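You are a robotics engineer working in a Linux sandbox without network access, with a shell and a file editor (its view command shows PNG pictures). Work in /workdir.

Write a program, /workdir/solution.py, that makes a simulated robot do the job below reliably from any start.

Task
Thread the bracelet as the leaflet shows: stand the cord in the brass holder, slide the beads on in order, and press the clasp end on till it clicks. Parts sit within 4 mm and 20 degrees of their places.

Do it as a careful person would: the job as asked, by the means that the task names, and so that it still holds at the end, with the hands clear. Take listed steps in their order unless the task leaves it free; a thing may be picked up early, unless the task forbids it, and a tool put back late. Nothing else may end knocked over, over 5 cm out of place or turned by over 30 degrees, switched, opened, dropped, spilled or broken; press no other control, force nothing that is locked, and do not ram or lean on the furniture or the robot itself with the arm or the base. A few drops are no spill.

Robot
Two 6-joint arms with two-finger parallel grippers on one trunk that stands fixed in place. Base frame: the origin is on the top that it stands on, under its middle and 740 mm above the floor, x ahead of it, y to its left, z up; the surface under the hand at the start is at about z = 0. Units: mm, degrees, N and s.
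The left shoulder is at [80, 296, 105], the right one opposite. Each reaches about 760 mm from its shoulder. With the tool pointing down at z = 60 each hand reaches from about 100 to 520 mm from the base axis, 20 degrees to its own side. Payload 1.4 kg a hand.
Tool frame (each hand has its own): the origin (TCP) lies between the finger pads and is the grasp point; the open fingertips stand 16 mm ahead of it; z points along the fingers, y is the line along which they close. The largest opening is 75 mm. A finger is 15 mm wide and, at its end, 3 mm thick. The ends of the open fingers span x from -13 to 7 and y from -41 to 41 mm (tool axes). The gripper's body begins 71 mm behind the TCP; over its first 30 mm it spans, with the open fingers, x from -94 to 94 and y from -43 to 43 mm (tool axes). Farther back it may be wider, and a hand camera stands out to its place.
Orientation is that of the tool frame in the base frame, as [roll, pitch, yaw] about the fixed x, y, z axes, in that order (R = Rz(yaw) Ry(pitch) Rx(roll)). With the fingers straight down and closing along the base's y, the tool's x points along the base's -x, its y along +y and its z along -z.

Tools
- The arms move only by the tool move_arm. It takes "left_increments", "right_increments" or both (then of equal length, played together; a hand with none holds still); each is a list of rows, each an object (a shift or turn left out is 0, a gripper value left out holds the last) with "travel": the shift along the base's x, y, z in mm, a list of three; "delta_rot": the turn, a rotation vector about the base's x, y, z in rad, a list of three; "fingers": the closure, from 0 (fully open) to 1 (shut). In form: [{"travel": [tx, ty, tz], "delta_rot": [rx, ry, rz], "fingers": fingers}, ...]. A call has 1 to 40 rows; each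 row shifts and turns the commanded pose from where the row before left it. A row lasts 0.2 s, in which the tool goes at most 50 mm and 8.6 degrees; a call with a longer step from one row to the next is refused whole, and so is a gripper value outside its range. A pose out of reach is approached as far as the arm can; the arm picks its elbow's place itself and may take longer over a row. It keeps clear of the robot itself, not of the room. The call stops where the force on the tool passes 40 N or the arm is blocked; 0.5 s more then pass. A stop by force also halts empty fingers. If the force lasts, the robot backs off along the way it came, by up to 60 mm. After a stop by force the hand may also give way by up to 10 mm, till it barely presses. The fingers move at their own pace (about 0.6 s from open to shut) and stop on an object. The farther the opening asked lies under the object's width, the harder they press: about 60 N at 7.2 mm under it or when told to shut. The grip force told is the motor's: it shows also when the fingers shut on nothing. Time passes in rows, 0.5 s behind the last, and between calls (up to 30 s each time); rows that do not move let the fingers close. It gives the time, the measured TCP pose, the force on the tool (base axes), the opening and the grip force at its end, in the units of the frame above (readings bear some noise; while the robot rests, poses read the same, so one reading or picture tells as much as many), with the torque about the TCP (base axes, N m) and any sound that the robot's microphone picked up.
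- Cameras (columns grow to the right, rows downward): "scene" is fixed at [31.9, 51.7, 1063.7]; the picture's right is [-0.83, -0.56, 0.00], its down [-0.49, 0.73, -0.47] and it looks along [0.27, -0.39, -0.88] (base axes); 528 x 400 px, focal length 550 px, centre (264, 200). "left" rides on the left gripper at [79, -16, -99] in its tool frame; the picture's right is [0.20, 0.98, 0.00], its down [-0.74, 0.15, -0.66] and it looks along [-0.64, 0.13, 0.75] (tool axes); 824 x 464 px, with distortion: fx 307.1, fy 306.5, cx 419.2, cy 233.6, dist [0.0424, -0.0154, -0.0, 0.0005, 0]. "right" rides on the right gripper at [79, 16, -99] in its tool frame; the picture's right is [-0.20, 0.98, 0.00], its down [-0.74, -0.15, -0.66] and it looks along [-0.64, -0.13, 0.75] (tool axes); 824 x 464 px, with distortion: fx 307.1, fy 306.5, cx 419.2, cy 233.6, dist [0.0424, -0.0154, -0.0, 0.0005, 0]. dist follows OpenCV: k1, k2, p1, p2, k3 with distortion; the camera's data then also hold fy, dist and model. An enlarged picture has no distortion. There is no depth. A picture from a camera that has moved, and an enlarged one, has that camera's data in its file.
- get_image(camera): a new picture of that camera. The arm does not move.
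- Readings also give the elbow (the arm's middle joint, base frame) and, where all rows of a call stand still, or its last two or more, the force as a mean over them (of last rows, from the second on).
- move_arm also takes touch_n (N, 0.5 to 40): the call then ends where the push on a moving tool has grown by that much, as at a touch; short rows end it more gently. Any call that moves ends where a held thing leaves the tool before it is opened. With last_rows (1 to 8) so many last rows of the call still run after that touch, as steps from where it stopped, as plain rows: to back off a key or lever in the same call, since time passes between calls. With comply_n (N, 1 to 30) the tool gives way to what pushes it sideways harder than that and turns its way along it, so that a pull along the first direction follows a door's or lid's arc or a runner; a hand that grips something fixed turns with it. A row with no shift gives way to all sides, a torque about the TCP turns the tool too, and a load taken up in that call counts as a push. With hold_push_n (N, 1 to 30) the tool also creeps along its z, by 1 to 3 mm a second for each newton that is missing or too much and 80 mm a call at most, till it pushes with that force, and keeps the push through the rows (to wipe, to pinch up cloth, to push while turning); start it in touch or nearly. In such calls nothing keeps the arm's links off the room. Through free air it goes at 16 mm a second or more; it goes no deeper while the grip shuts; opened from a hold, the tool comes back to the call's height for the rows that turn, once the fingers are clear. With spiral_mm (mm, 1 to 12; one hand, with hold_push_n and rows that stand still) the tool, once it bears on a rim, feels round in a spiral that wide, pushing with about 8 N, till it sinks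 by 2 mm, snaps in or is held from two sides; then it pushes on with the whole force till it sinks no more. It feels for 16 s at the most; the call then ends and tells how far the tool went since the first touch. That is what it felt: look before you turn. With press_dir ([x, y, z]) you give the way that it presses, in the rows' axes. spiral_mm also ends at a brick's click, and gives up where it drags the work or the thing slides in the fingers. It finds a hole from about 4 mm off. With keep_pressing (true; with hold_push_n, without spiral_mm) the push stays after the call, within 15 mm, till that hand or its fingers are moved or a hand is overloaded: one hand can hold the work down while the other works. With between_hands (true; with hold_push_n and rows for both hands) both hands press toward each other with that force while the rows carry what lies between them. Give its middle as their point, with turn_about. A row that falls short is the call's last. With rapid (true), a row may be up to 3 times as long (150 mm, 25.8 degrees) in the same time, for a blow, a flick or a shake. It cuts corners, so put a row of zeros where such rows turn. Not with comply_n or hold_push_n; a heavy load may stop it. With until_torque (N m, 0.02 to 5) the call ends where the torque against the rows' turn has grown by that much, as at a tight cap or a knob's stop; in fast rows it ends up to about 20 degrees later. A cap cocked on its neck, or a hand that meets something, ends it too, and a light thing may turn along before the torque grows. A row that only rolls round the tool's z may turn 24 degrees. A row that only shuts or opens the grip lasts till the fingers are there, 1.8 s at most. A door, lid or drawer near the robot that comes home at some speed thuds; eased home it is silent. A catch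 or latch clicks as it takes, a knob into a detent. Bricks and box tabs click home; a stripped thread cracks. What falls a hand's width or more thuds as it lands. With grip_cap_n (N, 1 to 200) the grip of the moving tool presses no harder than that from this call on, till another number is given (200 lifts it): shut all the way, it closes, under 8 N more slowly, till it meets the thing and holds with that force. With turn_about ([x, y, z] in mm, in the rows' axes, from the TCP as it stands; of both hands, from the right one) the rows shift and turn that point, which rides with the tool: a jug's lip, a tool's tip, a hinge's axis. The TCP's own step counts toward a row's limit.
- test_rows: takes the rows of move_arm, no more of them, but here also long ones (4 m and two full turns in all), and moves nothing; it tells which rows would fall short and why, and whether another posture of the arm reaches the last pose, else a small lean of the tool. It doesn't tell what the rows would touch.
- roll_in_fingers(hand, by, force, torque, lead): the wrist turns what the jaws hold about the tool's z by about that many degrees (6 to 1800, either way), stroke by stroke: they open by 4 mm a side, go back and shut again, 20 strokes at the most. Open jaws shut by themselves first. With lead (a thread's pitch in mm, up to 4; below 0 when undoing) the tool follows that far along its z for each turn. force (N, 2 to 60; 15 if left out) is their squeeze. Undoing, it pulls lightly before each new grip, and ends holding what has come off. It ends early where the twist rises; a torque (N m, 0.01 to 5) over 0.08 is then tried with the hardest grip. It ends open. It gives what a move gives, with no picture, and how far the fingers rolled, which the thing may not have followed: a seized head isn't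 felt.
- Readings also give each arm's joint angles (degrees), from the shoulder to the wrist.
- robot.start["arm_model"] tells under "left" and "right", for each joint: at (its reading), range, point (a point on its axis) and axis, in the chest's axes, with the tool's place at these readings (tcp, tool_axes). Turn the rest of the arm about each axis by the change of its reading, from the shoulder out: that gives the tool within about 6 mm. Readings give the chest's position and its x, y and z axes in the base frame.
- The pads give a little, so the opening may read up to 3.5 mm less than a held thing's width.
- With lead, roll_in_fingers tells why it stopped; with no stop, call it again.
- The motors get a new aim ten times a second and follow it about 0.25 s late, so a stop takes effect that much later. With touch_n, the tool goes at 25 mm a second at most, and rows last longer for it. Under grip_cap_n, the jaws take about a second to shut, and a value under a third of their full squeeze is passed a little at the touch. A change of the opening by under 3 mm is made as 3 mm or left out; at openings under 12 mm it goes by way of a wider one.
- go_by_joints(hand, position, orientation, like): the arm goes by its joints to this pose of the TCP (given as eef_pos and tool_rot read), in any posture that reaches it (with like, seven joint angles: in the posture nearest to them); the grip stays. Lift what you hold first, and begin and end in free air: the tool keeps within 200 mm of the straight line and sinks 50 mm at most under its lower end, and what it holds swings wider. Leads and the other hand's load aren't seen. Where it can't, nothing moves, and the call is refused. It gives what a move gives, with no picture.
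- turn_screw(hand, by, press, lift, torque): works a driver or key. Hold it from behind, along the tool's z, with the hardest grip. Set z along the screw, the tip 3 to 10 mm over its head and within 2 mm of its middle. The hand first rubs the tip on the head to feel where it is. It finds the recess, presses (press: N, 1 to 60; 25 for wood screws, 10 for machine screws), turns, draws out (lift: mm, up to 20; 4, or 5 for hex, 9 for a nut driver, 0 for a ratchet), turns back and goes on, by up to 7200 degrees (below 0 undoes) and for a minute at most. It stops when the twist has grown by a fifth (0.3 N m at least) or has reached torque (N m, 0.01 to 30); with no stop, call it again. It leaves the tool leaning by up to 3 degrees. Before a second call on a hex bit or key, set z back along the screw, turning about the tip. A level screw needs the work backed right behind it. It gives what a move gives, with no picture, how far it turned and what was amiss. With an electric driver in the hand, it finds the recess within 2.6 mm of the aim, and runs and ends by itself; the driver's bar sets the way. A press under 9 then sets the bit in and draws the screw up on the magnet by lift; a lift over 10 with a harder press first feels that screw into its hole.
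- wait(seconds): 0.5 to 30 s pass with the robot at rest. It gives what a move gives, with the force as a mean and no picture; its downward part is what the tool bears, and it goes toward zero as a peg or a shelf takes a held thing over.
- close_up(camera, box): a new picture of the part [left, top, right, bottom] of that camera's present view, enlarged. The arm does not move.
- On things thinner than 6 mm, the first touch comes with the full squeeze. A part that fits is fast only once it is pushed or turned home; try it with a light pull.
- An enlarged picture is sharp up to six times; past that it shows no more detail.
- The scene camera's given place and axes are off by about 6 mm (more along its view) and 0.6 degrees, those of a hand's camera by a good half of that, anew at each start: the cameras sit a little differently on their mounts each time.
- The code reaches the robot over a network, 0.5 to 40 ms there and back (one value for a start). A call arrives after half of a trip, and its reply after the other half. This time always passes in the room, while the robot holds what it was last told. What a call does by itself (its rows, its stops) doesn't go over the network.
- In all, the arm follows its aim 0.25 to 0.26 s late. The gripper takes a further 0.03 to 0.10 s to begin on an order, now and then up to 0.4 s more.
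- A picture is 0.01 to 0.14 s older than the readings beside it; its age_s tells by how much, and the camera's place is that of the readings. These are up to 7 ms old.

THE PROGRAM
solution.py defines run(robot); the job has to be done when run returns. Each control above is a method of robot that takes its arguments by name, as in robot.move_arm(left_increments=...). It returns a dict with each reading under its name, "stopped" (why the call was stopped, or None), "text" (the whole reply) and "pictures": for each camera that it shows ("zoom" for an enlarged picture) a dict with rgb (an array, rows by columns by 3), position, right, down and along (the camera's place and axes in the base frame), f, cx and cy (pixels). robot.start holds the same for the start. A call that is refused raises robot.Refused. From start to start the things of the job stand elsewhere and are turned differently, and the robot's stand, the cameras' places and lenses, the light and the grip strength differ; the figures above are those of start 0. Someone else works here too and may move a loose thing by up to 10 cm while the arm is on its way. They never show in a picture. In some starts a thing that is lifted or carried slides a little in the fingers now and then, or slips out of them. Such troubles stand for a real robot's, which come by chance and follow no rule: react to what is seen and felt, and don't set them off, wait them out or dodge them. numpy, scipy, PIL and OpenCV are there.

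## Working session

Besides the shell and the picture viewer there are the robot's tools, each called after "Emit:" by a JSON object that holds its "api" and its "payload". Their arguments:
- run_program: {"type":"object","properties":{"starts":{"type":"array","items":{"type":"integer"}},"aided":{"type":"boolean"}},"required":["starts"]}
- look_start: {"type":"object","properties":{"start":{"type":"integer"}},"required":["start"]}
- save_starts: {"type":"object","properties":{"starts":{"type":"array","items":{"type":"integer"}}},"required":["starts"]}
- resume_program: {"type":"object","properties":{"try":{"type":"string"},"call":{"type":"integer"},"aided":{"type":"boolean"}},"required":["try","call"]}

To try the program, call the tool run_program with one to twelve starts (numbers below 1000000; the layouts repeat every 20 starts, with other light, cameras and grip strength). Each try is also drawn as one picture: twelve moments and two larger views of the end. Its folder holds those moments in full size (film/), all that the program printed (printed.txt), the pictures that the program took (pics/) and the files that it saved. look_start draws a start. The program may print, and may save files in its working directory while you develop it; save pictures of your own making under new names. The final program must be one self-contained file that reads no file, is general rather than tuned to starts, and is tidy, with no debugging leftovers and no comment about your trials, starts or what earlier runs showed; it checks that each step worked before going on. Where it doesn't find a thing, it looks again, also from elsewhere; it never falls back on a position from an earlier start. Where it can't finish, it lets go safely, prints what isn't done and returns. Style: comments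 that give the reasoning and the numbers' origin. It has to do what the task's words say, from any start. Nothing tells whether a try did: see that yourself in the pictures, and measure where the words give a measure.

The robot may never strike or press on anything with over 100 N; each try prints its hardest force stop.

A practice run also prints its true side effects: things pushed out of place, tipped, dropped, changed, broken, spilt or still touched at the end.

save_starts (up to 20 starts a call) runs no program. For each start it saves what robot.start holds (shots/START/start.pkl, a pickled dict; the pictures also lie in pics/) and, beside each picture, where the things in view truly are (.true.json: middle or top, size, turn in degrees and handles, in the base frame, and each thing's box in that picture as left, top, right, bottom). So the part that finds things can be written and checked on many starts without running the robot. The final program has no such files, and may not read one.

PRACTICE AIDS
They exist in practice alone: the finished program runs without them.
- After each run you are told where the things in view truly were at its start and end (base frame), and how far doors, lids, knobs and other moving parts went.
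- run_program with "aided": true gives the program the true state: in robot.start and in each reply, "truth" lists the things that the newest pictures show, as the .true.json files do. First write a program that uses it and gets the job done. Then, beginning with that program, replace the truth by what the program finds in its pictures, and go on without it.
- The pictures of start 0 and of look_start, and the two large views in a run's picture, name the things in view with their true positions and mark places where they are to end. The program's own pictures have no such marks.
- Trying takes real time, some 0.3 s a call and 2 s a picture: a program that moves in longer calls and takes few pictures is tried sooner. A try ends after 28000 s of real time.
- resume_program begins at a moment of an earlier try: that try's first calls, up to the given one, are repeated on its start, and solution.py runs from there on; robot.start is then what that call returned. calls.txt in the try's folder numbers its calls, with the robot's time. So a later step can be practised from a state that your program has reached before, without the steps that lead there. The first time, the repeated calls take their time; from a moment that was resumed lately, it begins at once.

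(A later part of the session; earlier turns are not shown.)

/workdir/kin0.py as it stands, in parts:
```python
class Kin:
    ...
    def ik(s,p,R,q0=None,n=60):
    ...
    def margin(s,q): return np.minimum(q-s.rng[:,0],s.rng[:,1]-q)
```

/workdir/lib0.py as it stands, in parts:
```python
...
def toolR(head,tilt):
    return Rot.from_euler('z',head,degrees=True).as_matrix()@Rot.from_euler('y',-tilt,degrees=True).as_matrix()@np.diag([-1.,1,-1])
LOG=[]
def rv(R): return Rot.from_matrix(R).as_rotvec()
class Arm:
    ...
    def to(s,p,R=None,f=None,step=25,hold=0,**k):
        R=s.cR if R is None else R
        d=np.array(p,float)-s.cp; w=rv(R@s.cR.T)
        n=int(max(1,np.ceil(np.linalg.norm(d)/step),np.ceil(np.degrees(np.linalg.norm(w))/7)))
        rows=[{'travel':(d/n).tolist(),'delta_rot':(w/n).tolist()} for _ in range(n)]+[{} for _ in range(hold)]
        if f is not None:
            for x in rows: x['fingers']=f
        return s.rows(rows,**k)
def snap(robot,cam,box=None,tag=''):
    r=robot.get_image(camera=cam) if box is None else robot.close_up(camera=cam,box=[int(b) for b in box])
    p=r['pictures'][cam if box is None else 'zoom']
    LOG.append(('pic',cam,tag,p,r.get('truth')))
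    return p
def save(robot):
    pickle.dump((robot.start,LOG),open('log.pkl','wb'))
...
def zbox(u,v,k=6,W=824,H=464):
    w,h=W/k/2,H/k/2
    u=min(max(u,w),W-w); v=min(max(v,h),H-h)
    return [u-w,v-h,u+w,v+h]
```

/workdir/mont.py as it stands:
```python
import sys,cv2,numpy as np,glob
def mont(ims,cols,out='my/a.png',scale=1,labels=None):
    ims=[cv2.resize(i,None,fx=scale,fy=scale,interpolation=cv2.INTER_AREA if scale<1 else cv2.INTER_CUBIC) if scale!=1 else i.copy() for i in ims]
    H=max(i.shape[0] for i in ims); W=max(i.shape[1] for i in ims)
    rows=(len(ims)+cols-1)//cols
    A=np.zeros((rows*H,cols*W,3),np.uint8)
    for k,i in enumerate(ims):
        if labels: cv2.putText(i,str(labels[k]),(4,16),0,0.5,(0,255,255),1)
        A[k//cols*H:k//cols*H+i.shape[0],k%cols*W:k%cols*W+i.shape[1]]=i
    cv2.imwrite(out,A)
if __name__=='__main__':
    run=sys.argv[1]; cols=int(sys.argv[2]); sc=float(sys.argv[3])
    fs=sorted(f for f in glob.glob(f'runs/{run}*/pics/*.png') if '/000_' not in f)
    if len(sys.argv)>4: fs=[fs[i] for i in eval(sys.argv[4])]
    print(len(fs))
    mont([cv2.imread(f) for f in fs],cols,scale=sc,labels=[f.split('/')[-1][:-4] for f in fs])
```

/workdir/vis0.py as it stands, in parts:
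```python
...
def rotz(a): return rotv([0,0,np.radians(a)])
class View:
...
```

View /workdir/my/a.png

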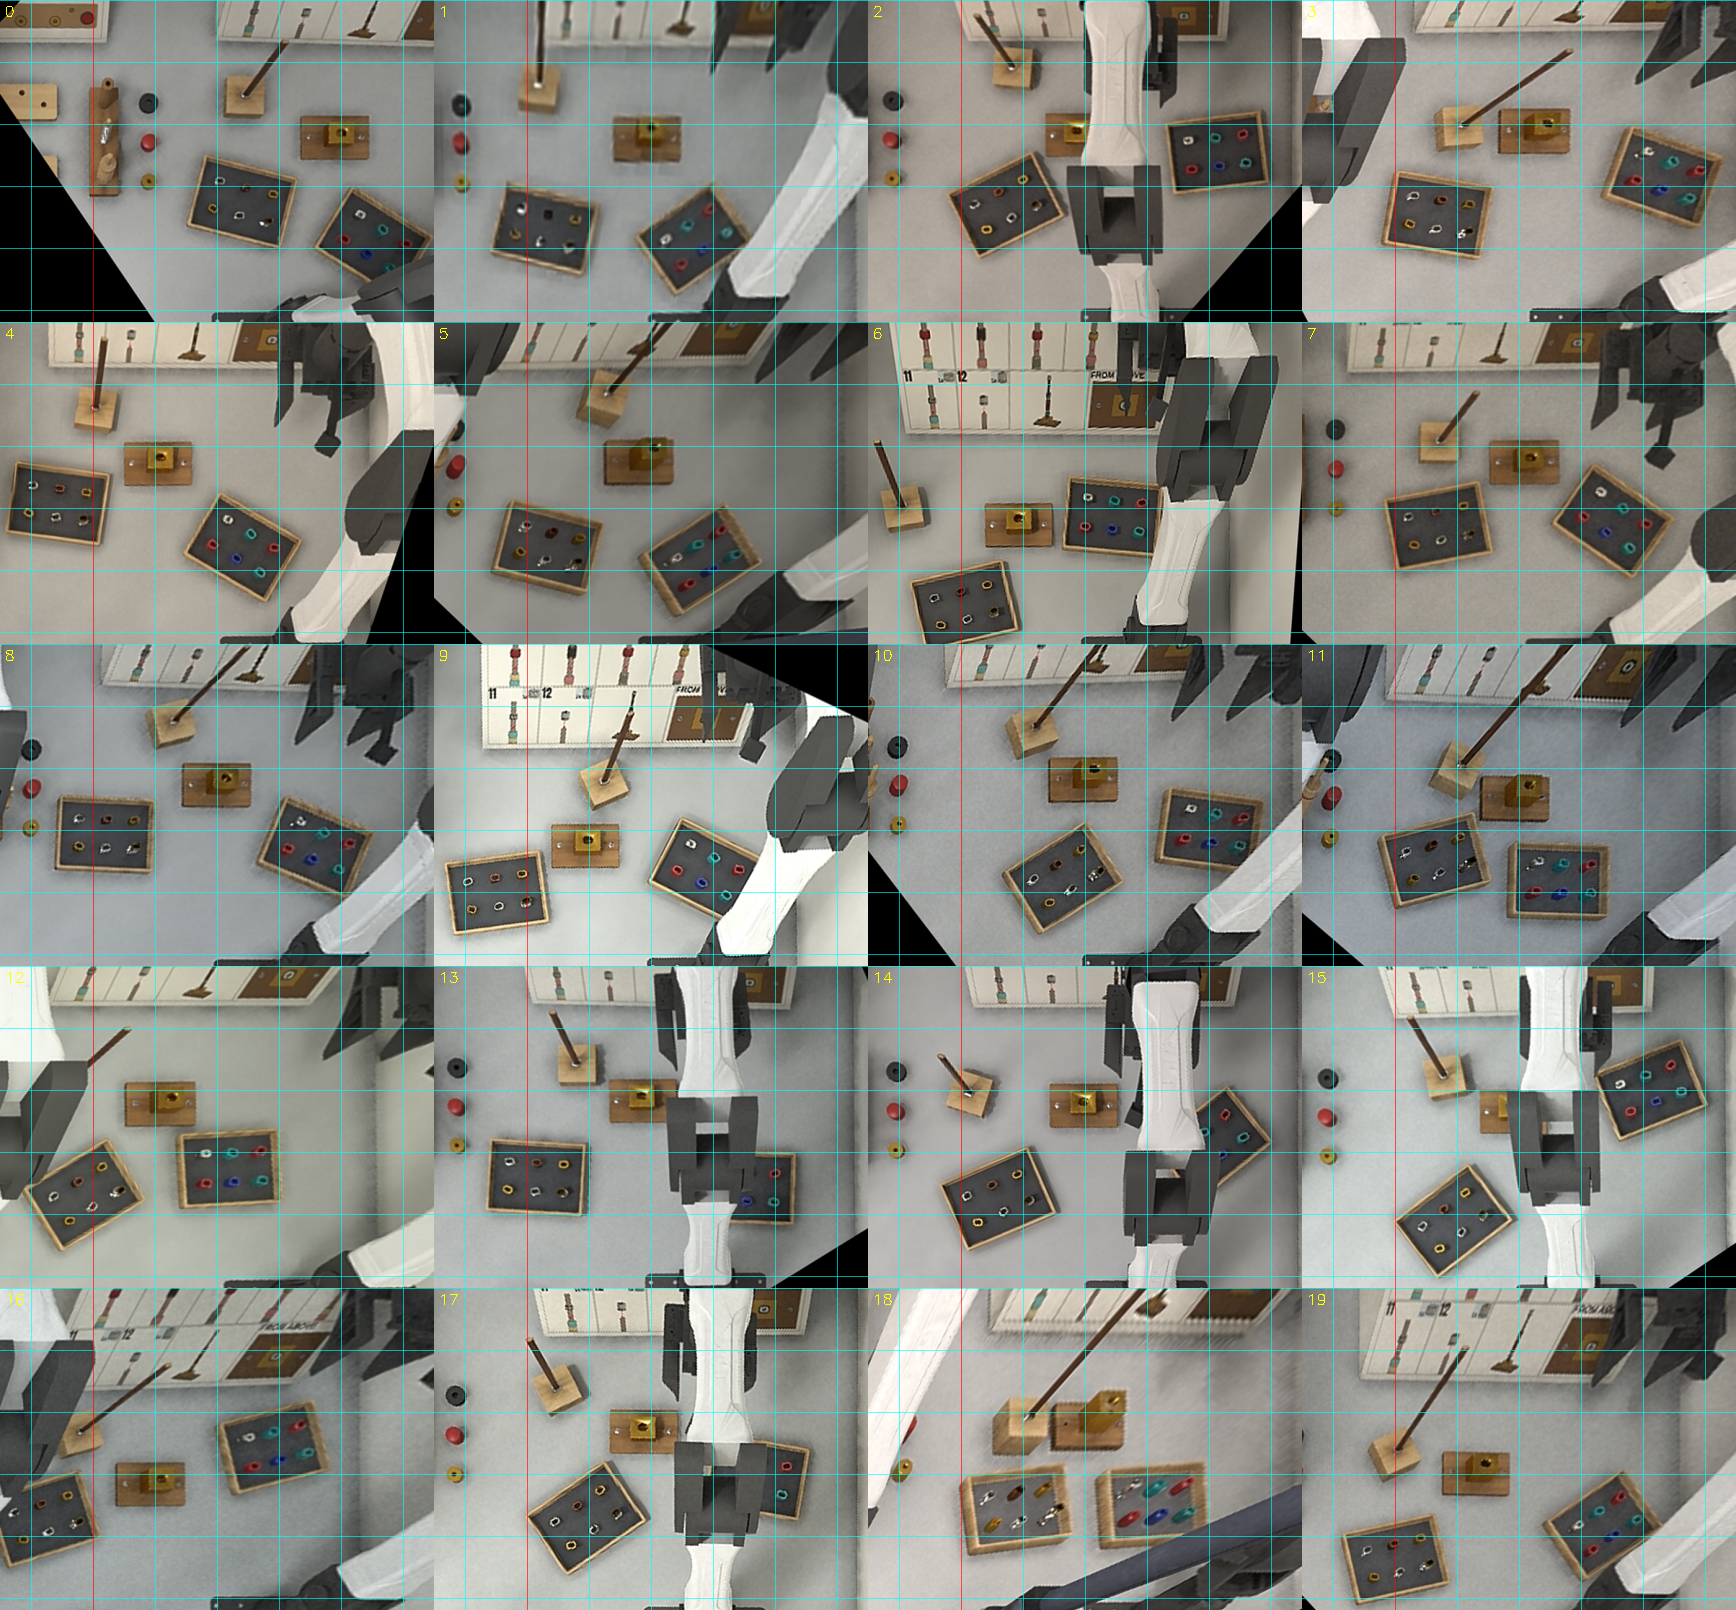

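```bash
cd /workdir && cat > ld.py <<'E'
import pickle,glob,numpy as np
from vis0 import View
def load(run):
    st,L=pickle.load(open(glob.glob(f'runs/{run}*/log.pkl')[0],'rb')); out=[]
    for i,l in enumerate(L):
        if l[0]=='pic':
            pose=L[i+1] if i+1<len(L) and L[i+1][0]=='pose' else None
            out.append(dict(tag=l[2],pic=l[3],truth=l[4],pose=pose))
    return st,out
def view(d):
    v=View(d['pic'])
    if d['pose']: v.o,v.R=d['pose'][1].copy(),d['pose'][2].copy()
    return v
E
python3 - <<'E'
from ld import *
from mont import mont
st,P=load('008')
ims=[P[i]['pic']['rgb'][60:400,230:600,::-1] for i in (16,31,44,74,89, 19,34,47,77,92, 21,36,49,79,94)]
mont(ims,5)
E
```

```text
(no output)
```

View /workdir/my/a.png

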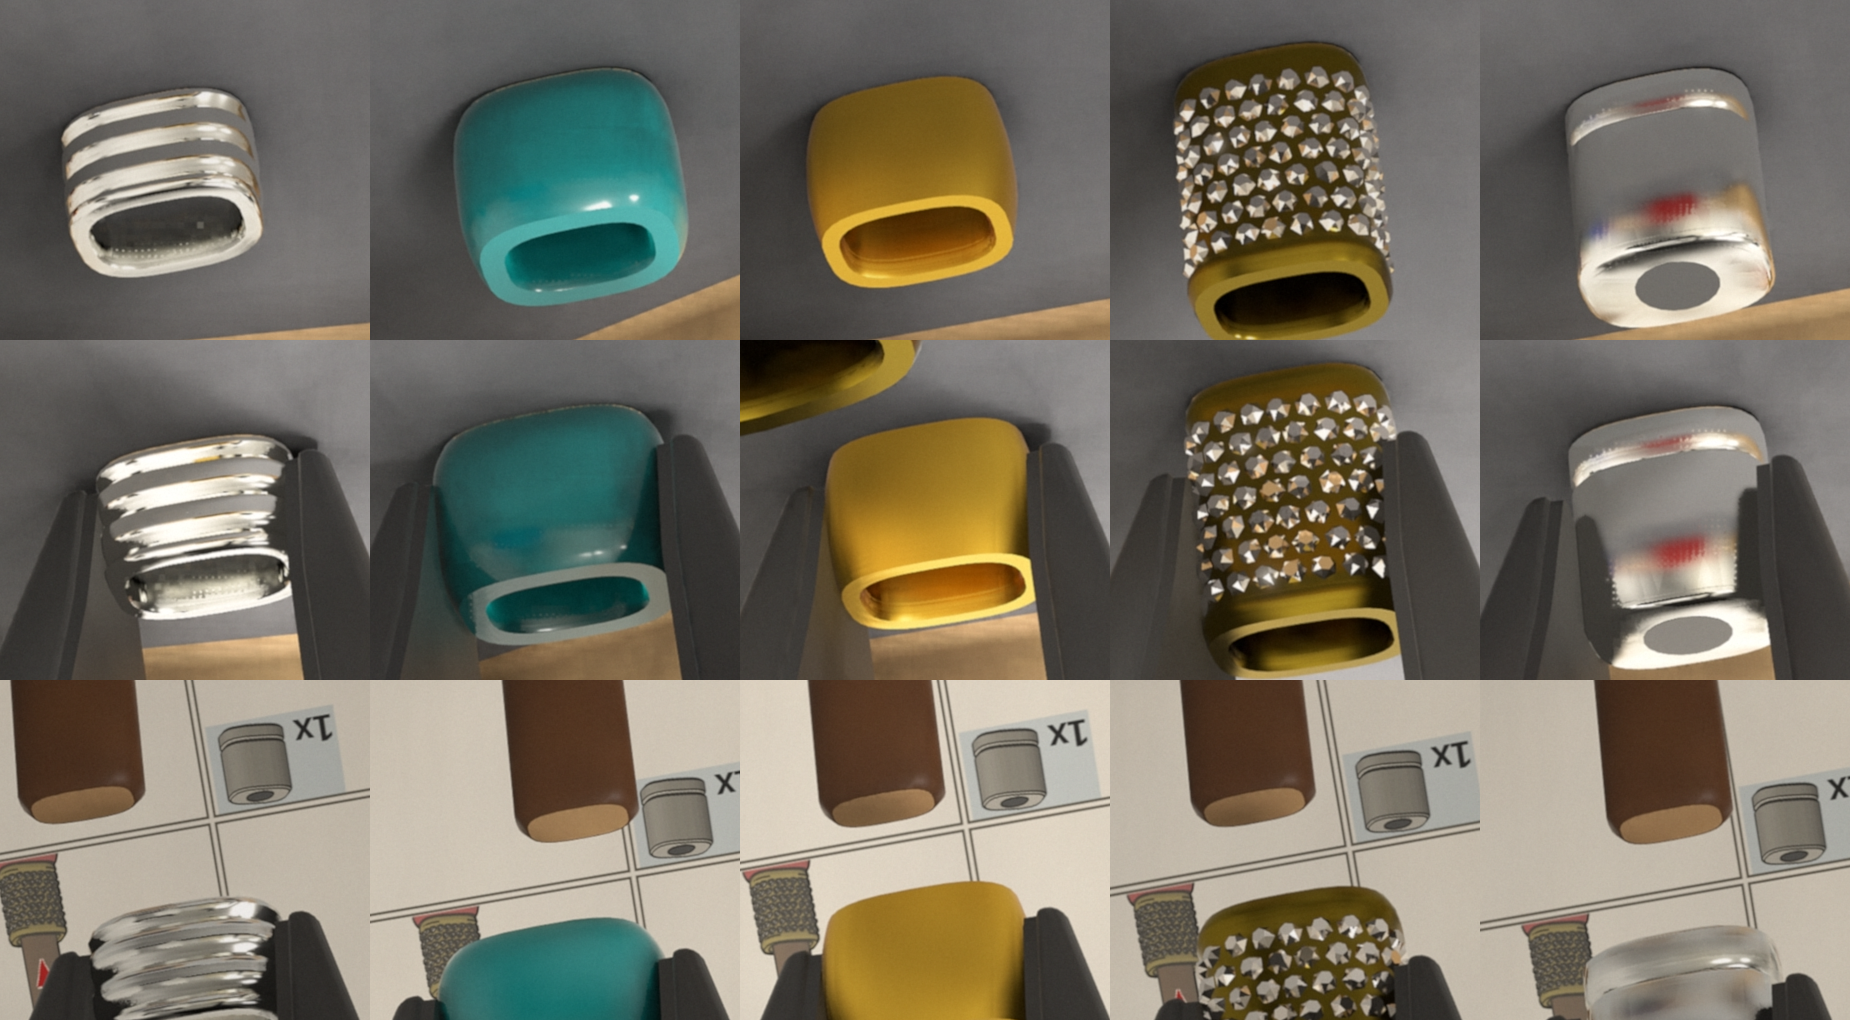

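```bash
cd /workdir && python3 - <<'E'
import pickle,numpy as np
from kin import *
np.set_printoptions(precision=0,suppress=True,linewidth=200)
st=pickle.load(open('shots/2/start.pkl','rb')); K=Kin(st,'right')
for r in (150,180,210):
  for z in (140,170,200,230):
    print(r,z,[int(K.margin(K.ik(np.array([60+r,-300,z]),toolR(0,t))[0]).min()) for t in (-10,0,10,20,30)])
for s in range(20):
    d=pickle.load(open(f'shots/{s}/start.pkl','rb')); print(s,d['right_eef_pos'],d['left_eef_pos'],Kin(d,'right').pt[0],d['chest position'])
E
cat > exp.py <<'E'
def run(robot):
    R=Arm(robot,'right'); B=np.array([60,-300,0.]); T={}
    def note(r):
        for t in r or []: T[(t['name'],tuple(t['centre']))]=t
    note(robot.start['truth'])
    for az in (-35,0,35,70):
        R.to(B+rotz(az)@[180,0,170],toolR(az,5),step=40,hold=2); snap(robot,'right',tag=('survey',az)); note(LOG[-1][4])
        if az in(-35,35): snap(robot,'right',zbox(415,195,3.2),tag='tips')
    R.to(B+[200,0,170],toolR(0,28),step=40)
    for t in T.values():
        if any(k in t['name'] for k in('ceramic bead','gold barrel','ribbed','crystal','clasp')) and 'blue' not in t['name']:
            Rg=toolR(t['yaw']+90,28); p=np.array(t['centre'])-[0,0,3]-Rg@[7,0,16]
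            r=robot.test_rows(right_increments=[{'travel':(p+[0,0,60]-R.cp).tolist(),'delta_rot':rv(Rg@R.cR.T).tolist()},{'travel':[0,0,-60]}])
            print('TEST',t['name'],t['centre'],t['yaw'],r['text'][:300].replace('\n',' | '))
    LOG.append(('all',list(T.values())))
    save(robot)
E
cat lib0.py kin0.py vis0.py lib1.py exp.py > solution.py
```

```text
150 140 [1, 6, 12, 17, 22]
150 170 [-5, 0, 5, 11, 17]
150 200 [-12, -6, 0, 5, 12]
150 230 [-19, -13, -6, 0, 6]
180 140 [1, 8, 14, 21, 27]
180 170 [-5, 1, 8, 15, 22]
180 200 [-11, -5, 1, 9, 16]
180 230 [-19, -12, -4, 2, 10]
210 140 [1, 9, 16, 24, 32]
210 170 [-5, 2, 10, 18, 26]
210 200 [-12, -4, 3, 11, 20]
210 230 [-19, -11, -3, 5, 13]
0 [159.1, -542.3, 123.9] [386.9, 220.6, 134.0] [  60. -300.   64.] [0.2, 0.2, 104.9]
1 [397.5, -296.7, 118.6] [397.6, 297.0, 109.9] [  60. -300.   64.] [0.1, -0.1, 104.9]
2 [396.1, -296.6, 119.4] [397.1, 296.6, 110.4] [  60. -300.   64.] [-0.1, -0.1, 105.1]
3 [397.1, -296.4, 118.5] [397.3, 296.4, 110.1] [  60. -300.   64.] [-0.2, -0.1, 105.0]
4 [396.8, -296.7, 113.9] [398.3, 296.4, 124.5] [  60. -300.   64.] [0.0, 0.1, 105.1]
5 [398.2, -296.8, 124.9] [396.4, 296.7, 117.1] [  60. -300.   64.] [0.2, 0.1, 105.1]
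6 [397.8, -297.1, 117.7] [398.7, 296.6, 115.7] [  60. -300.   64.] [0.1, -0.0, 105.0]
7 [397.3, -296.7, 118.9] [398.3, 296.6, 116.4] [  60. -300.   64.] [-0.1, -0.0, 105.0]
8 [397.1, -296.6, 118.0] [396.7, 297.0, 101.9] [  60. -300.   64.] [-0.2, 0.1, 105.0]
9 [396.6, -296.1, 119.4] [396.2, 296.9, 111.0] [  60. -300.   64.] [-0.0, -0.0, 105.1]
10 [398.1, -296.7, 117.8] [397.5, 296.5, 110.0] [  60. -300.   64.] [0.0, 0.0, 105.1]
11 [397.7, -296.9, 118.1] [395.0, 296.5, 112.6] [  60. -300.   64.] [-0.0, -0.1, 105.1]
12 [397.3, -296.8, 123.0] [397.1, 296.7, 127.2] [  60. -300.   64.] [-0.1, 0.0, 104.9]
13 [397.8, -296.7, 118.0] [395.7, 296.8, 109.9] [  60. -300.   64.] [-0.1, 0.2, 104.9]
14 [396.1, -296.9, 123.1] [396.0, 296.2, 114.8] [  60. -300.   64.] [-0.0, -0.2, 104.9]
15 [396.7, -296.6, 118.6] [396.2, 297.0, 109.9] [  60. -300.   64.] [-0.1, 0.1, 105.0]
16 [397.5, -297.1, 117.7] [397.5, 296.6, 109.4] [  60. -300.   64.] [-0.1, -0.0, 105.0]
17 [397.8, -296.8, 118.3] [393.7, 296.4, 111.7] [  60. -300.   64.] [-0.0, -0.0, 104.9]
18 [396.9, -296.4, 117.8] [398.2, 296.5, 115.2] [  60. -300.   64.] [0.1, -0.1, 105.0]
19 [396.7, -296.7, 117.4] [398.8, 296.6, 124.7] [  60. -300.   64.] [0.2, -0.2, 104.9]
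```

Emit:
{"api": "run_program", "payload": {"starts": [0,1,2,3,4,5,6,7,8,9], "aided": true}}

```text
start 0: the program ran to its end; ended at 11 s after 22 calls; force stops 0; side effects: none; picture: runs/011_start0/film.png
truly, at the start (base frame, mm): silver ribbed spacer middle [305.0, -212.0, 9.0], turned -95.0 degrees; teal ceramic bead middle [164.0, -486.0, 11.0], turned -133.0 degrees; gold barrel bead middle [260.0, -200.0, 10.0], turned -124.0 degrees; red ceramic bead middle [203.0, -510.0, 11.0], turned -104.0 degrees; crystal barrel middle [239.0, -285.0, 14.0], turned -91.0 degrees; red ceramic bead middle [211.0, -411.0, 11.0], turned -125.0 degrees; gold barrel bead middle [283.0, -297.0, 10.0], turned -103.0 degrees; teal ceramic bead middle [226.0, -473.0, 11.0], turned -141.0 degrees; silver ribbed spacer middle [249.0, -243.0, 9.0], turned -87.0 degrees; brown bracelet cord middle [440.0, -250.0, 104.0], turned -92.0 degrees; silver clasp end middle [250.0, -435.0, 12.0], turned -122.0 degrees; plain loom side middle [432.0, 180.0, 6.0], turned -90.0 degrees; bolted loom side middle [317.0, 180.0, 61.0], turned -90.0 degrees; blue ceramic bead middle [187.0, -448.0, 11.0], turned -129.0 degrees; ceramic bead tray middle [207.0, -460.0, 7.0], turned -122.0 degrees; spring comb middle [367.0, 385.0, 60.0], turned -90.0 degrees
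truly, at the end (base frame, mm): silver ribbed spacer middle [305.0, -212.0, 9.0], turned -95.0 degrees; gold barrel bead middle [260.0, -200.0, 10.0], turned -124.0 degrees; crystal barrel middle [239.0, -285.0, 14.0], turned -91.0 degrees; red ceramic bead middle [211.0, -411.0, 11.0], turned -125.0 degrees; gold barrel bead middle [283.0, -297.0, 10.0], turned -103.0 degrees; silver ribbed spacer middle [249.0, -243.0, 9.0], turned -87.0 degrees; brown bracelet cord middle [440.0, -250.0, 104.0], turned -92.0 degrees; silver clasp end middle [250.0, -435.0, 12.0], turned -122.0 degrees; plain loom side middle [432.0, 180.0, 6.0], turned -90.0 degrees; bolted loom side middle [317.0, 180.0, 61.0], turned -90.0 degrees; copper barrel bead middle [294.0, -254.0, 10.0], turned -99.0 degrees; cast bead tray middle [272.0, -248.0, 7.0], turned -104.0 degrees; spring comb middle [367.0, 385.0, 60.0], turned -90.0 degrees; oak spacer tube middle [425.0, 385.0, 60.0], turned -90.0 degrees; warp roller middle [309.0, 385.0, 72.0], turned -90.0 degrees; oak parts rack middle [367.0, 385.0, 18.0], turned -90.0 degrees
r t 2.1 cmd [ 207.45 -403.24  170.  ] err [ 0.75 -1.76 -2.  ] [-0.11 -0.16  0.1 ] F [ 0.  -0.7 -0.1] w 75.0 q [-35.2 -13.9 106.3  82.5  89.9  -0.4] {}
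r t 4.1 cmd [ 240. -300.  170.] err [-1.8  1.1 -0.1] [0.1  0.2  0.01] F [-1.3  0.3 -0.5] w 75.0 q [  0.2 -14.2 106.1  83.3  89.9   0.2] {}
r t 6.1 cmd [ 207.45 -196.76  170.  ] err [-2.25 -0.64  0.2 ] [0.02 0.14 0.11] F [ 0.1 -0.9 -0.2] w 75.0 q [ 35.1 -14.4 106.1  83.4  89.9   0. ] {}
r t 8.2 cmd [ 121.56 -130.86  170.  ] err [-0.26 -0.34 -1.6 ] [-0.19  0.07 -0.1 ] F [ 0.  -0.4 -0.5] w 75.0 q [ 70.1 -14.  106.2  83.   90.1   0.2] {}
r t 11.0 cmd [ 260. -300.  170.] err [-1.4 -0.4  1.2] [-0.35 -0.    0.21] F [-0.3  0.1 -1.2] w 75.0 q [  0.2 -31.2 118.1  65.1  90.4  -0.1] {}
TEST silver ribbed spacer [305.0, -212.0, 9.0] -95.0 every row is in reach
TEST teal ceramic bead [164.0, -486.0, 11.0] -133.0 every row is in reach
TEST gold barrel bead [260.0, -200.0, 10.0] -124.0 every row is in reach
TEST red ceramic bead [203.0, -510.0, 11.0] -104.0 every row is in reach
TEST crystal barrel [239.0, -285.0, 14.0] -91.0 right hand would fall short: row 1, 2 (row 1: the arm would meet the robot's body; short by 5.0 mm and 0.0 degrees; no clear posture reaches the last pose from here; it does with the tool turned by [-13.0, 0.0, -7.0] degrees about the base axes)
TEST red ceramic bead [211.0, -411.0, 11.0] -125.0 right hand would fall short: row 1, 2 (row 1: the arm would meet the robot's body; short by 30.0 mm and 7.0 degrees; no clear posture reaches the last pose from here; it does with the tool turned by [-22.0, 15.0, -14.0] degrees about the base axes)
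TEST gold barrel bead [283.0, -297.0, 10.0] -103.0 every row is in reach
TEST teal ceramic bead [226.0, -473.0, 11.0] -141.0 every row is in reach
TEST silver ribbed spacer [249.0, -243.0, 9.0] -87.0 every row is in reach
TEST silver clasp end [250.0, -435.0, 12.0] -122.0 every row is in reach
TEST ceramic bead tray [207.0, -460.0, 7.0] -122.0 every row is in reach

start 1: the program ran to its end; ended at 11 s after 21 calls; force stops 0; side effects: none; picture: runs/011_start1/film.png
truly, at the start (base frame, mm): brown bracelet cord middle [453.0, -25.0, 104.0], turned -99.0 degrees; oak spacer tube middle [425.0, 175.0, 60.0], turned -90.0 degrees; spring comb middle [367.0, 175.0, 60.0], turned -90.0 degrees; plain loom side middle [432.0, 380.0, 6.0], turned -90.0 degrees; bolted loom side middle [317.0, 380.0, 61.0], turned -90.0 degrees; warp roller middle [309.0, 175.0, 72.0], turned -90.0 degrees; oak parts rack middle [367.0, 175.0, 18.0], turned -90.0 degrees; ceramic bead tray middle [212.0, -274.0, 7.0], turned -55.0 degrees; red roller knob middle [367.0, 102.0, 10.0], turned -90.0 degrees; black ratchet disc middle [432.0, 102.0, 5.0], turned -90.0 degrees; bracelet leaflet middle [625.0, -230.0, 133.0], turned -90.0 degrees; loom leaflet middle [626.0, 380.0, 133.0], turned -90.0 degrees; brass thumb nut middle [305.0, 102.0, 6.0], turned -90.0 degrees; oak spacer tube middle [425.0, 585.0, 60.0], turned -90.0 degrees; spring comb middle [367.0, 585.0, 60.0], turned -90.0 degrees; beech cord block middle [453.0, -25.0, 11.0], turned -99.0 degrees
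truly, at the end (base frame, mm): crystal barrel middle [197.0, -69.0, 14.0], turned -91.0 degrees; gold barrel bead middle [241.0, -80.0, 10.0], turned -103.0 degrees; brown bracelet cord middle [453.0, -25.0, 104.0], turned -99.0 degrees; oak spacer tube middle [425.0, 175.0, 60.0], turned -90.0 degrees; spring comb middle [367.0, 175.0, 60.0], turned -90.0 degrees; plain loom side middle [432.0, 380.0, 6.0], turned -90.0 degrees; bolted loom side middle [317.0, 380.0, 61.0], turned -90.0 degrees; warp roller middle [309.0, 175.0, 72.0], turned -90.0 degrees; oak parts rack middle [367.0, 175.0, 18.0], turned -90.0 degrees; ceramic bead tray middle [212.0, -274.0, 7.0], turned -55.0 degrees; red roller knob middle [367.0, 102.0, 10.0], turned -90.0 degrees; black ratchet disc middle [432.0, 102.0, 5.0], turned -90.0 degrees; loom leaflet middle [626.0, 380.0, 133.0], turned -90.0 degrees; brass thumb nut middle [305.0, 102.0, 6.0], turned -90.0 degrees; oak spacer tube middle [425.0, 585.0, 60.0], turned -90.0 degrees; spring comb middle [367.0, 585.0, 60.0], turned -90.0 degrees
r t 2.2 cmd [ 207.45 -403.24  170.  ] err [ 1.95 -1.16 -0.1 ] [-0.3   0.09 -0.23] F [ 2.4 -0.5 -0.8] w 75.0 q [-34.8 -13.6 105.6  82.9  90.3   0.4] {'head pan, tilt': '[-6.6, 59.4]'}
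r t 4.3 cmd [ 240. -300.  170.] err [-1.4 -0.3 -0.4] [ 0.3   0.2  -0.07] F [-0.4  0.1 -0.7] w 75.0 q [ -0.4 -14.2 106.1  83.3  89.7  -0.2] {'head pan, tilt': '[-6.6, 59.4]'}
r t 6.5 cmd [ 207.45 -196.76  170.  ] err [-1.55 -0.24 -0.5 ] [ 0.16  0.11 -0.18] F [-0.2 -1.3  0. ] w 75.0 q [ 35.  -14.3 106.2  83.1  89.8   0.2] {'head pan, tilt': '[-6.6, 59.4]'}
r t 8.5 cmd [ 121.56 -130.86  170.  ] err [-1.06 -1.34 -1.  ] [-0.28  0.1   0.  ] F [ 0.  -0.6 -1. ] w 75.0 q [ 70.1 -14.1 106.2  83.2  90.    0.2] {'head pan, tilt': '[-6.6, 59.4]'}
r t 11.2 cmd [ 260. -300.  170.] err [-1.6 -1.1  1.1] [-0.26 -0.1   0.06] F [0.6 0.4 1.6] w 75.0 q [ -0.2 -31.3 118.2  65.   90.   -0.4] {'head pan, tilt': '[-6.6, 59.4]'}
TEST ceramic bead tray [212.0, -274.0, 7.0] -55.0 right hand would fall short: row 1, 2 (row 1: the arm would meet the robot's body; short by 37.0 mm and 12.0 degrees; no clear posture reaches the last pose from here; it does with the tool turned by [11.0, 8.0, 7.0] degrees about the base axes)
TEST teal ceramic bead [218.0, -323.0, 11.0] -66.0 right hand would fall short: row 2 (row 2: the arm would meet the robot's body; short by 50.0 mm and 0.0 degrees; another posture of the arm reaches the last pose)
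TEST red ceramic bead [256.0, -297.0, 11.0] -37.0 every row is in reach
TEST silver ribbed spacer [263.0, 5.0, 9.0] -95.0 every row is in reach
TEST gold barrel bead [241.0, -80.0, 10.0] -103.0 every row is in reach
TEST teal ceramic bead [231.0, -261.0, 11.0] -74.0 right hand would fall short: row 1, 2 (row 1: the arm would meet the robot's body; short by 26.0 mm and 4.0 degrees; no clear posture reaches the last pose from here; it does with the tool turned by [-24.0, 15.0, -10.0] degrees about the base axes)
TEST silver clasp end [206.0, -225.0, 12.0] -55.0 right hand would fall short: row 1, 2 (row 1: the arm would meet the robot's body; short by 47.0 mm and 13.0 degrees; no clear posture reaches the last pose from here; it does with the tool turned by [-17.0, 25.0, 0.0] degrees about the base axes)
TEST gold barrel bead [218.0, 16.0, 10.0] -124.0 every row is in reach
TEST crystal barrel [197.0, -69.0, 14.0] -91.0 every row is in reach
TEST silver ribbed spacer [207.0, -27.0, 9.0] -87.0 every row is in reach

start 2: the program ran to its end; ended at 11 s after 21 calls; force stops 0; side effects: none; picture: runs/011_start2/film.png
truly, at the start (base frame, mm): silver ribbed spacer middle [263.0, -32.0, 9.0], turned -55.0 degrees; teal ceramic bead middle [329.0, -470.0, 11.0], turned -94.0 degrees; gold barrel bead middle [222.0, -52.0, 10.0], turned -84.0 degrees; red ceramic bead middle [375.0, -465.0, 11.0], turned -65.0 degrees; crystal barrel middle [261.0, -131.0, 14.0], turned -51.0 degrees; red ceramic bead middle [318.0, -383.0, 11.0], turned -86.0 degrees; gold barrel bead middle [302.0, -111.0, 10.0], turned -63.0 degrees; teal ceramic bead middle [369.0, -421.0, 11.0], turned -102.0 degrees; silver ribbed spacer middle [242.0, -92.0, 9.0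], turned -47.0 degrees; brown bracelet cord middle [482.0, -96.0, 104.0], turned -95.0 degrees; silver clasp end middle [364.0, -378.0, 12.0], turned -83.0 degrees; oak spacer tube middle [425.0, 175.0, 60.0], turned -90.0 degrees; spring comb middle [367.0, 175.0, 60.0], turned -90.0 degrees; plain loom side middle [432.0, 380.0, 6.0], turned -90.0 degrees; bolted loom side middle [317.0, 380.0, 61.0], turned -90.0 degrees; warp roller middle [309.0, 175.0, 72.0], turned -90.0 degrees
truly, at the end (base frame, mm): silver ribbed spacer middle [263.0, -32.0, 9.0], turned -55.0 degrees; teal ceramic bead middle [329.0, -470.0, 11.0], turned -94.0 degrees; gold barrel bead middle [222.0, -52.0, 10.0], turned -84.0 degrees; red ceramic bead middle [375.0, -465.0, 11.0], turned -65.0 degrees; crystal barrel middle [261.0, -131.0, 14.0], turned -51.0 degrees; red ceramic bead middle [318.0, -383.0, 11.0], turned -86.0 degrees; gold barrel bead middle [302.0, -111.0, 10.0], turned -63.0 degrees; teal ceramic bead middle [369.0, -421.0, 11.0], turned -102.0 degrees; silver ribbed spacer middle [242.0, -92.0, 9.0], turned -47.0 degrees; brown bracelet cord middle [482.0, -96.0, 104.0], turned -95.0 degrees; silver clasp end middle [364.0, -378.0, 12.0], turned -83.0 degrees; oak spacer tube middle [425.0, 175.0, 60.0], turned -90.0 degrees; spring comb middle [367.0, 175.0, 60.0], turned -90.0 degrees; plain loom side middle [432.0, 380.0, 6.0], turned -90.0 degrees; bolted loom side middle [317.0, 380.0, 61.0], turned -90.0 degrees; warp roller middle [309.0, 175.0, 72.0], turned -90.0 degrees
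r t 2.1 cmd [ 207.45 -403.24  170.  ] err [ 2.35 -4.16 -1.2 ] [-0.28 -0.05 -0.22] F [0.9 0.1 0.5] w 75.0 q [-35.4 -13.4 105.6  82.5  90.2  -0.3] {}
r t 4.1 cmd [ 240. -300.  170.] err [-2.4 -0.5 -0.3] [0.2  0.1  0.12] F [-1.1 -0.5  0.6] w 75.0 q [ -0.4 -14.5 106.2  83.3  89.7  -0.5] {}
r t 6.2 cmd [ 207.45 -196.76  170.  ] err [-1.65 -1.74 -0.8 ] [-0.11  0.16 -0.  ] F [-0.8 -1.4 -0.6] w 75.0 q [ 34.9 -14.4 106.3  83.2  89.9  -0.1] {}
r t 8.2 cmd [ 121.56 -130.86  170.  ] err [-0.06 -0.24  1.1 ] [-0.15  0.16 -0.29] F [ 0.4 -0.5 -0.6] w 75.0 q [ 69.9 -13.8 105.5  83.6  89.9   0.2] {}
r t 10.9 cmd [ 260. -300.  170.] err [-2.3 -2.2  2.4] [-0.18  0.3  -0.09] F [-1.6  1.9 -1.3] w 75.0 q [ -0.6 -31.1 117.7  65.7  89.9  -0.5] {}
TEST silver ribbed spacer [263.0, -32.0, 9.0] -55.0 every row is in reach
TEST teal ceramic bead [329.0, -470.0, 11.0] -94.0 every row is in reach
TEST gold barrel bead [222.0, -52.0, 10.0] -84.0 every row is in reach
TEST red ceramic bead [375.0, -465.0, 11.0] -65.0 every row is in reach
TEST crystal barrel [261.0, -131.0, 14.0] -51.0 every row is in reach
TEST red ceramic bead [318.0, -383.0, 11.0] -86.0 every row is in reach
TEST gold barrel bead [302.0, -111.0, 10.0] -63.0 every row is in reach
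TEST teal ceramic bead [369.0, -421.0, 11.0] -102.0 every row is in reach
TEST silver ribbed spacer [242.0, -92.0, 9.0] -47.0 every row is in reach
TEST silver clasp end [364.0, -378.0, 12.0] -83.0 every row is in reach

start 3: the program ran to its end; ended at 11 s after 21 calls; force stops 0; side effects: none; picture: runs/011_start3/film.png
truly, at the start (base frame, mm): silver ribbed spacer middle [271.0, -5.0, 9.0], turned -90.0 degrees; teal ceramic bead middle [266.0, -435.0, 11.0], turned -120.0 degrees; gold barrel bead middle [226.0, 2.0, 10.0], turned -119.0 degrees; red ceramic bead middle [310.0, -450.0, 11.0], turned -91.0 degrees; crystal barrel middle [212.0, -85.0, 14.0], turned -86.0 degrees; red ceramic bead middle [295.0, -352.0, 11.0], turned -112.0 degrees; gold barrel bead middle [257.0, -92.0, 10.0], turned -98.0 degrees; teal ceramic bead middle [324.0, -408.0, 11.0], turned -128.0 degrees; silver ribbed spacer middle [219.0, -41.0, 9.0], turned -82.0 degrees; brown bracelet cord middle [378.0, -75.0, 104.0], turned -85.0 degrees; silver clasp end middle [338.0, -367.0, 12.0], turned -109.0 degrees; oak spacer tube middle [425.0, 175.0, 60.0], turned -90.0 degrees; spring comb middle [367.0, 175.0, 60.0], turned -90.0 degrees; plain loom side middle [432.0, 380.0, 6.0], turned -90.0 degrees; bolted loom side middle [317.0, 380.0, 61.0], turned -90.0 degrees; oak parts rack middle [367.0, 175.0, 18.0], turned -90.0 degrees
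truly, at the end (base frame, mm): silver ribbed spacer middle [271.0, -5.0, 9.0], turned -90.0 degrees; teal ceramic bead middle [266.0, -435.0, 11.0], turned -120.0 degrees; gold barrel bead middle [226.0, 2.0, 10.0], turned -119.0 degrees; red ceramic bead middle [310.0, -450.0, 11.0], turned -91.0 degrees; crystal barrel middle [212.0, -85.0, 14.0], turned -86.0 degrees; red ceramic bead middle [295.0, -352.0, 11.0], turned -112.0 degrees; gold barrel bead middle [257.0, -92.0, 10.0], turned -98.0 degrees; teal ceramic bead middle [324.0, -408.0, 11.0], turned -128.0 degrees; silver ribbed spacer middle [219.0, -41.0, 9.0], turned -82.0 degrees; brown bracelet cord middle [378.0, -75.0, 104.0], turned -85.0 degrees; silver clasp end middle [338.0, -367.0, 12.0], turned -109.0 degrees; oak spacer tube middle [425.0, 175.0, 60.0], turned -90.0 degrees; spring comb middle [367.0, 175.0, 60.0], turned -90.0 degrees; plain loom side middle [432.0, 380.0, 6.0], turned -90.0 degrees; bolted loom side middle [317.0, 380.0, 61.0], turned -90.0 degrees; oak parts rack middle [367.0, 175.0, 18.0], turned -90.0 degrees
r t 2.2 cmd [ 207.45 -403.24  170.  ] err [-0.05  1.04 -0.7 ] [-0.61 -0.18 -0.04] F [ 0.4 -0.3  0.1] w 74.9 q [-34.5 -14.6 106.4  82.7  90.4   0.5] {}
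r t 4.3 cmd [ 240. -300.  170.] err [-1.6  0.  -1.7] [0.3  0.3  0.03] F [-0.8 -0.7 -1. ] w 74.9 q [ -0.2 -14.2 106.4  83.1  89.7  -0.2] {}
r t 6.3 cmd [ 207.45 -196.76  170.  ] err [-0.85 -1.64 -0.5 ] [ 0.05  0.28 -0.18] F [-0.2 -0.3 -0.1] w 74.9 q [ 34.6 -14.3 106.2  83.3  89.8  -0.3] {}
r t 8.5 cmd [ 121.56 -130.86  170.  ] err [ 0.24 -3.24  0.6 ] [-0.12  0.26 -0.28] F [ 0.3 -0.9 -0.2] w 74.9 q [ 69.4 -14.4 106.1  83.6  89.8  -0.2] {}
r t 11.2 cmd [ 260. -300.  170.] err [0.  1.8 0.9] [-0.35 -0.    0.21] F [-1.5  1.  -0.9] w 74.9 q [  1.  -30.8 118.   64.9  90.6   0.5] {}
TEST silver ribbed spacer [271.0, -5.0, 9.0] -90.0 every row is in reach
TEST teal ceramic bead [266.0, -435.0, 11.0] -120.0 every row is in reach
TEST gold barrel bead [226.0, 2.0, 10.0] -119.0 every row is in reach
TEST red ceramic bead [310.0, -450.0, 11.0] -91.0 every row is in reach
TEST crystal barrel [212.0, -85.0, 14.0] -86.0 every row is in reach
TEST red ceramic bead [295.0, -352.0, 11.0] -112.0 every row is in reach
TEST gold barrel bead [257.0, -92.0, 10.0] -98.0 every row is in reach
TEST teal ceramic bead [324.0, -408.0, 11.0] -128.0 every row is in reach
TEST silver ribbed spacer [219.0, -41.0, 9.0] -82.0 every row is in reach
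TEST silver clasp end [338.0, -367.0, 12.0] -109.0 every row is in reach

start 4: the program ran to its end; ended at 11 s after 21 calls; force stops 0; side effects: none; picture: runs/011_start4/film.png
truly, at the start (base frame, mm): silver ribbed spacer middle [340.0, 104.0, 9.0], turned -89.0 degrees; teal ceramic bead middle [196.0, -262.0, 11.0], turned -132.0 degrees; gold barrel bead middle [295.0, 111.0, 10.0], turned -118.0 degrees; red ceramic bead middle [235.0, -285.0, 11.0], turned -103.0 degrees; crystal barrel middle [282.0, 24.0, 14.0], turned -85.0 degrees; red ceramic bead middle [241.0, -186.0, 11.0], turned -124.0 degrees; gold barrel bead middle [328.0, 17.0, 10.0], turned -97.0 degrees; teal ceramic bead middle [258.0, -247.0, 11.0], turned -140.0 degrees; silver ribbed spacer middle [289.0, 67.0, 9.0], turned -81.0 degrees; brown bracelet cord middle [462.0, 2.0, 104.0], turned -100.0 degrees; silver clasp end middle [281.0, -210.0, 12.0], turned -121.0 degrees; oak spacer tube middle [425.0, 275.0, 60.0], turned -90.0 degrees; spring comb middle [367.0, 275.0, 60.0], turned -90.0 degrees; warp roller middle [309.0, 275.0, 72.0], turned -90.0 degrees; oak parts rack middle [367.0, 275.0, 18.0], turned -90.0 degrees; red roller knob middle [367.0, 202.0, 10.0], turned -90.0 degrees
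truly, at the end (base frame, mm): silver ribbed spacer middle [340.0, 104.0, 9.0], turned -89.0 degrees; teal ceramic bead middle [196.0, -262.0, 11.0], turned -132.0 degrees; gold barrel bead middle [295.0, 111.0, 10.0], turned -118.0 degrees; red ceramic bead middle [235.0, -285.0, 11.0], turned -103.0 degrees; crystal barrel middle [282.0, 24.0, 14.0], turned -85.0 degrees; red ceramic bead middle [241.0, -186.0, 11.0], turned -124.0 degrees; gold barrel bead middle [328.0, 17.0, 10.0], turned -97.0 degrees; teal ceramic bead middle [258.0, -247.0, 11.0], turned -140.0 degrees; silver ribbed spacer middle [289.0, 67.0, 9.0], turned -81.0 degrees; brown bracelet cord middle [462.0, 2.0, 104.0], turned -100.0 degrees; silver clasp end middle [281.0, -210.0, 12.0], turned -121.0 degrees; oak spacer tube middle [425.0, 275.0, 60.0], turned -90.0 degrees; spring comb middle [367.0, 275.0, 60.0], turned -90.0 degrees; warp roller middle [309.0, 275.0, 72.0], turned -90.0 degrees; oak parts rack middle [367.0, 275.0, 18.0], turned -90.0 degrees; red roller knob middle [367.0, 202.0, 10.0], turned -90.0 degrees
r t 1.9 cmd [ 254.4 -350.7  160.8] err [0. 0. 0.] [ 8.35 -4.95 16.66] F [0.8 0.  0.3] w 75.0 q [-22.2 -10.4 105.7  79.7  80.1  -3. ] {'stopped': 'stopped in row 8 (right hand): the arm was blocked (hand on something outside); the comman', 'the right forearm leant on something, up to 22 N': '', 'stops so far': '1'}
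r t 3.9 cmd [ 240. -300.  170.] err [-2.7 -3.5 -2.3] [ 8.71  1.2  15.13] F [ 0.1 -0.1 -0.9] w 75.0 q [ -5.6 -12.4 105.6  85.2  80.  -20.2] {'stops so far': '1'}
r t 6.0 cmd [ 207.45 -196.76  170.  ] err [-4.45 -5.64 -1.9 ] [ 6.54  5.73 15.74] F [-0.1 -0.3 -0.1] w 75.0 q [ 29.8 -13.5 106.3  85.4  80.1 -20.4] {'stops so far': '1'}
r t 8.0 cmd [ 121.56 -130.86  170.  ] err [-4.06 -5.74 -1.3 ] [ 1.82  8.5  15.22] F [ 0.1 -0.9 -0.2] w 75.0 q [ 65.9 -13.3 106.1  85.4  80.2 -18.8] {'stops so far': '1'}
r t 10.7 cmd [ 260. -300.  170.] err [-4.7 -3.3  0.3] [ 1.58  0.84 17.48] F [1.2 0.2 2.9] w 75.0 q [ -6.9 -29.7 117.1  67.9  77.6 -21.2] {'stops so far': '1'}
TEST silver ribbed spacer [340.0, 104.0, 9.0] -89.0 every row is in reach
TEST teal ceramic bead [196.0, -262.0, 11.0] -132.0 every row is in reach
TEST gold barrel bead [295.0, 111.0, 10.0] -118.0 every row is in reach
TEST red ceramic bead [235.0, -285.0, 11.0] -103.0 right hand would fall short: row 1, 2 (row 1: the arm would meet the robot's body; short by 25.0 mm and 4.0 degrees; no clear posture reaches the last pose from here; it does with the tool turned by [-20.0, 20.0, -9.0] degrees about the base axes)
TEST crystal barrel [282.0, 24.0, 14.0] -85.0 every row is in reach
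TEST red ceramic bead [241.0, -186.0, 11.0] -124.0 every row is in reach
TEST gold barrel bead [328.0, 17.0, 10.0] -97.0 every row is in reach
TEST teal ceramic bead [258.0, -247.0, 11.0] -140.0 every row is in reach
TEST silver ribbed spacer [289.0, 67.0, 9.0] -81.0 every row is in reach
TEST silver clasp end [281.0, -210.0, 12.0] -121.0 every row is in reach

start 5: the program ran to its end; ended at 11 s after 21 calls; force stops 0; side effects: none; picture: runs/011_start5/film.png
truly, at the start (base frame, mm): silver ribbed spacer middle [270.0, -9.0, 9.0], turned -96.0 degrees; teal ceramic bead middle [218.0, -345.0, 11.0], turned -69.0 degrees; gold barrel bead middle [225.0, 2.0, 10.0], turned -125.0 degrees; red ceramic bead middle [257.0, -321.0, 11.0], turned -40.0 degrees; crystal barrel middle [203.0, -83.0, 14.0], turned -92.0 degrees; red ceramic bead middle [172.0, -270.0, 11.0], turned -61.0 degrees; gold barrel bead middle [248.0, -95.0, 10.0], turned -104.0 degrees; teal ceramic bead middle [234.0, -283.0, 11.0], turned -77.0 degrees; silver ribbed spacer middle [214.0, -40.0, 9.0], turned -88.0 degrees; brown bracelet cord middle [473.0, -137.0, 104.0], turned -107.0 degrees; silver clasp end middle [211.0, -246.0, 12.0], turned -58.0 degrees; oak spacer tube middle [425.0, 175.0, 60.0], turned -90.0 degrees; spring comb middle [367.0, 175.0, 60.0], turned -90.0 degrees; plain loom side middle [432.0, 380.0, 6.0], turned -90.0 degrees; bolted loom side middle [317.0, 380.0, 61.0], turned -90.0 degrees; warp roller middle [309.0, 175.0, 72.0], turned -90.0 degrees
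truly, at the end (base frame, mm): silver ribbed spacer middle [270.0, -9.0, 9.0], turned -96.0 degrees; teal ceramic bead middle [218.0, -345.0, 11.0], turned -69.0 degrees; gold barrel bead middle [225.0, 2.0, 10.0], turned -125.0 degrees; red ceramic bead middle [257.0, -321.0, 11.0], turned -40.0 degrees; crystal barrel middle [203.0, -83.0, 14.0], turned -92.0 degrees; red ceramic bead middle [172.0, -270.0, 11.0], turned -61.0 degrees; gold barrel bead middle [248.0, -95.0, 10.0], turned -104.0 degrees; teal ceramic bead middle [234.0, -283.0, 11.0], turned -77.0 degrees; silver ribbed spacer middle [214.0, -40.0, 9.0], turned -88.0 degrees; brown bracelet cord middle [473.0, -137.0, 104.0], turned -107.0 degrees; silver clasp end middle [211.0, -246.0, 12.0], turned -58.0 degrees; oak spacer tube middle [425.0, 175.0, 60.0], turned -90.0 degrees; spring comb middle [367.0, 175.0, 60.0], turned -90.0 degrees; plain loom side middle [432.0, 380.0, 6.0], turned -90.0 degrees; bolted loom side middle [317.0, 380.0, 61.0], turned -90.0 degrees; warp roller middle [309.0, 175.0, 72.0], turned -90.0 degrees
r t 2.1 cmd [ 207.45 -403.24  170.  ] err [ 0.45 -1.56  0.3 ] [-0.3   0.09 -0.03] F [ 1.4 -0.6 -0.4] w 75.0 q [-35.1 -13.8 105.7  83.   90.3   0. ] {}
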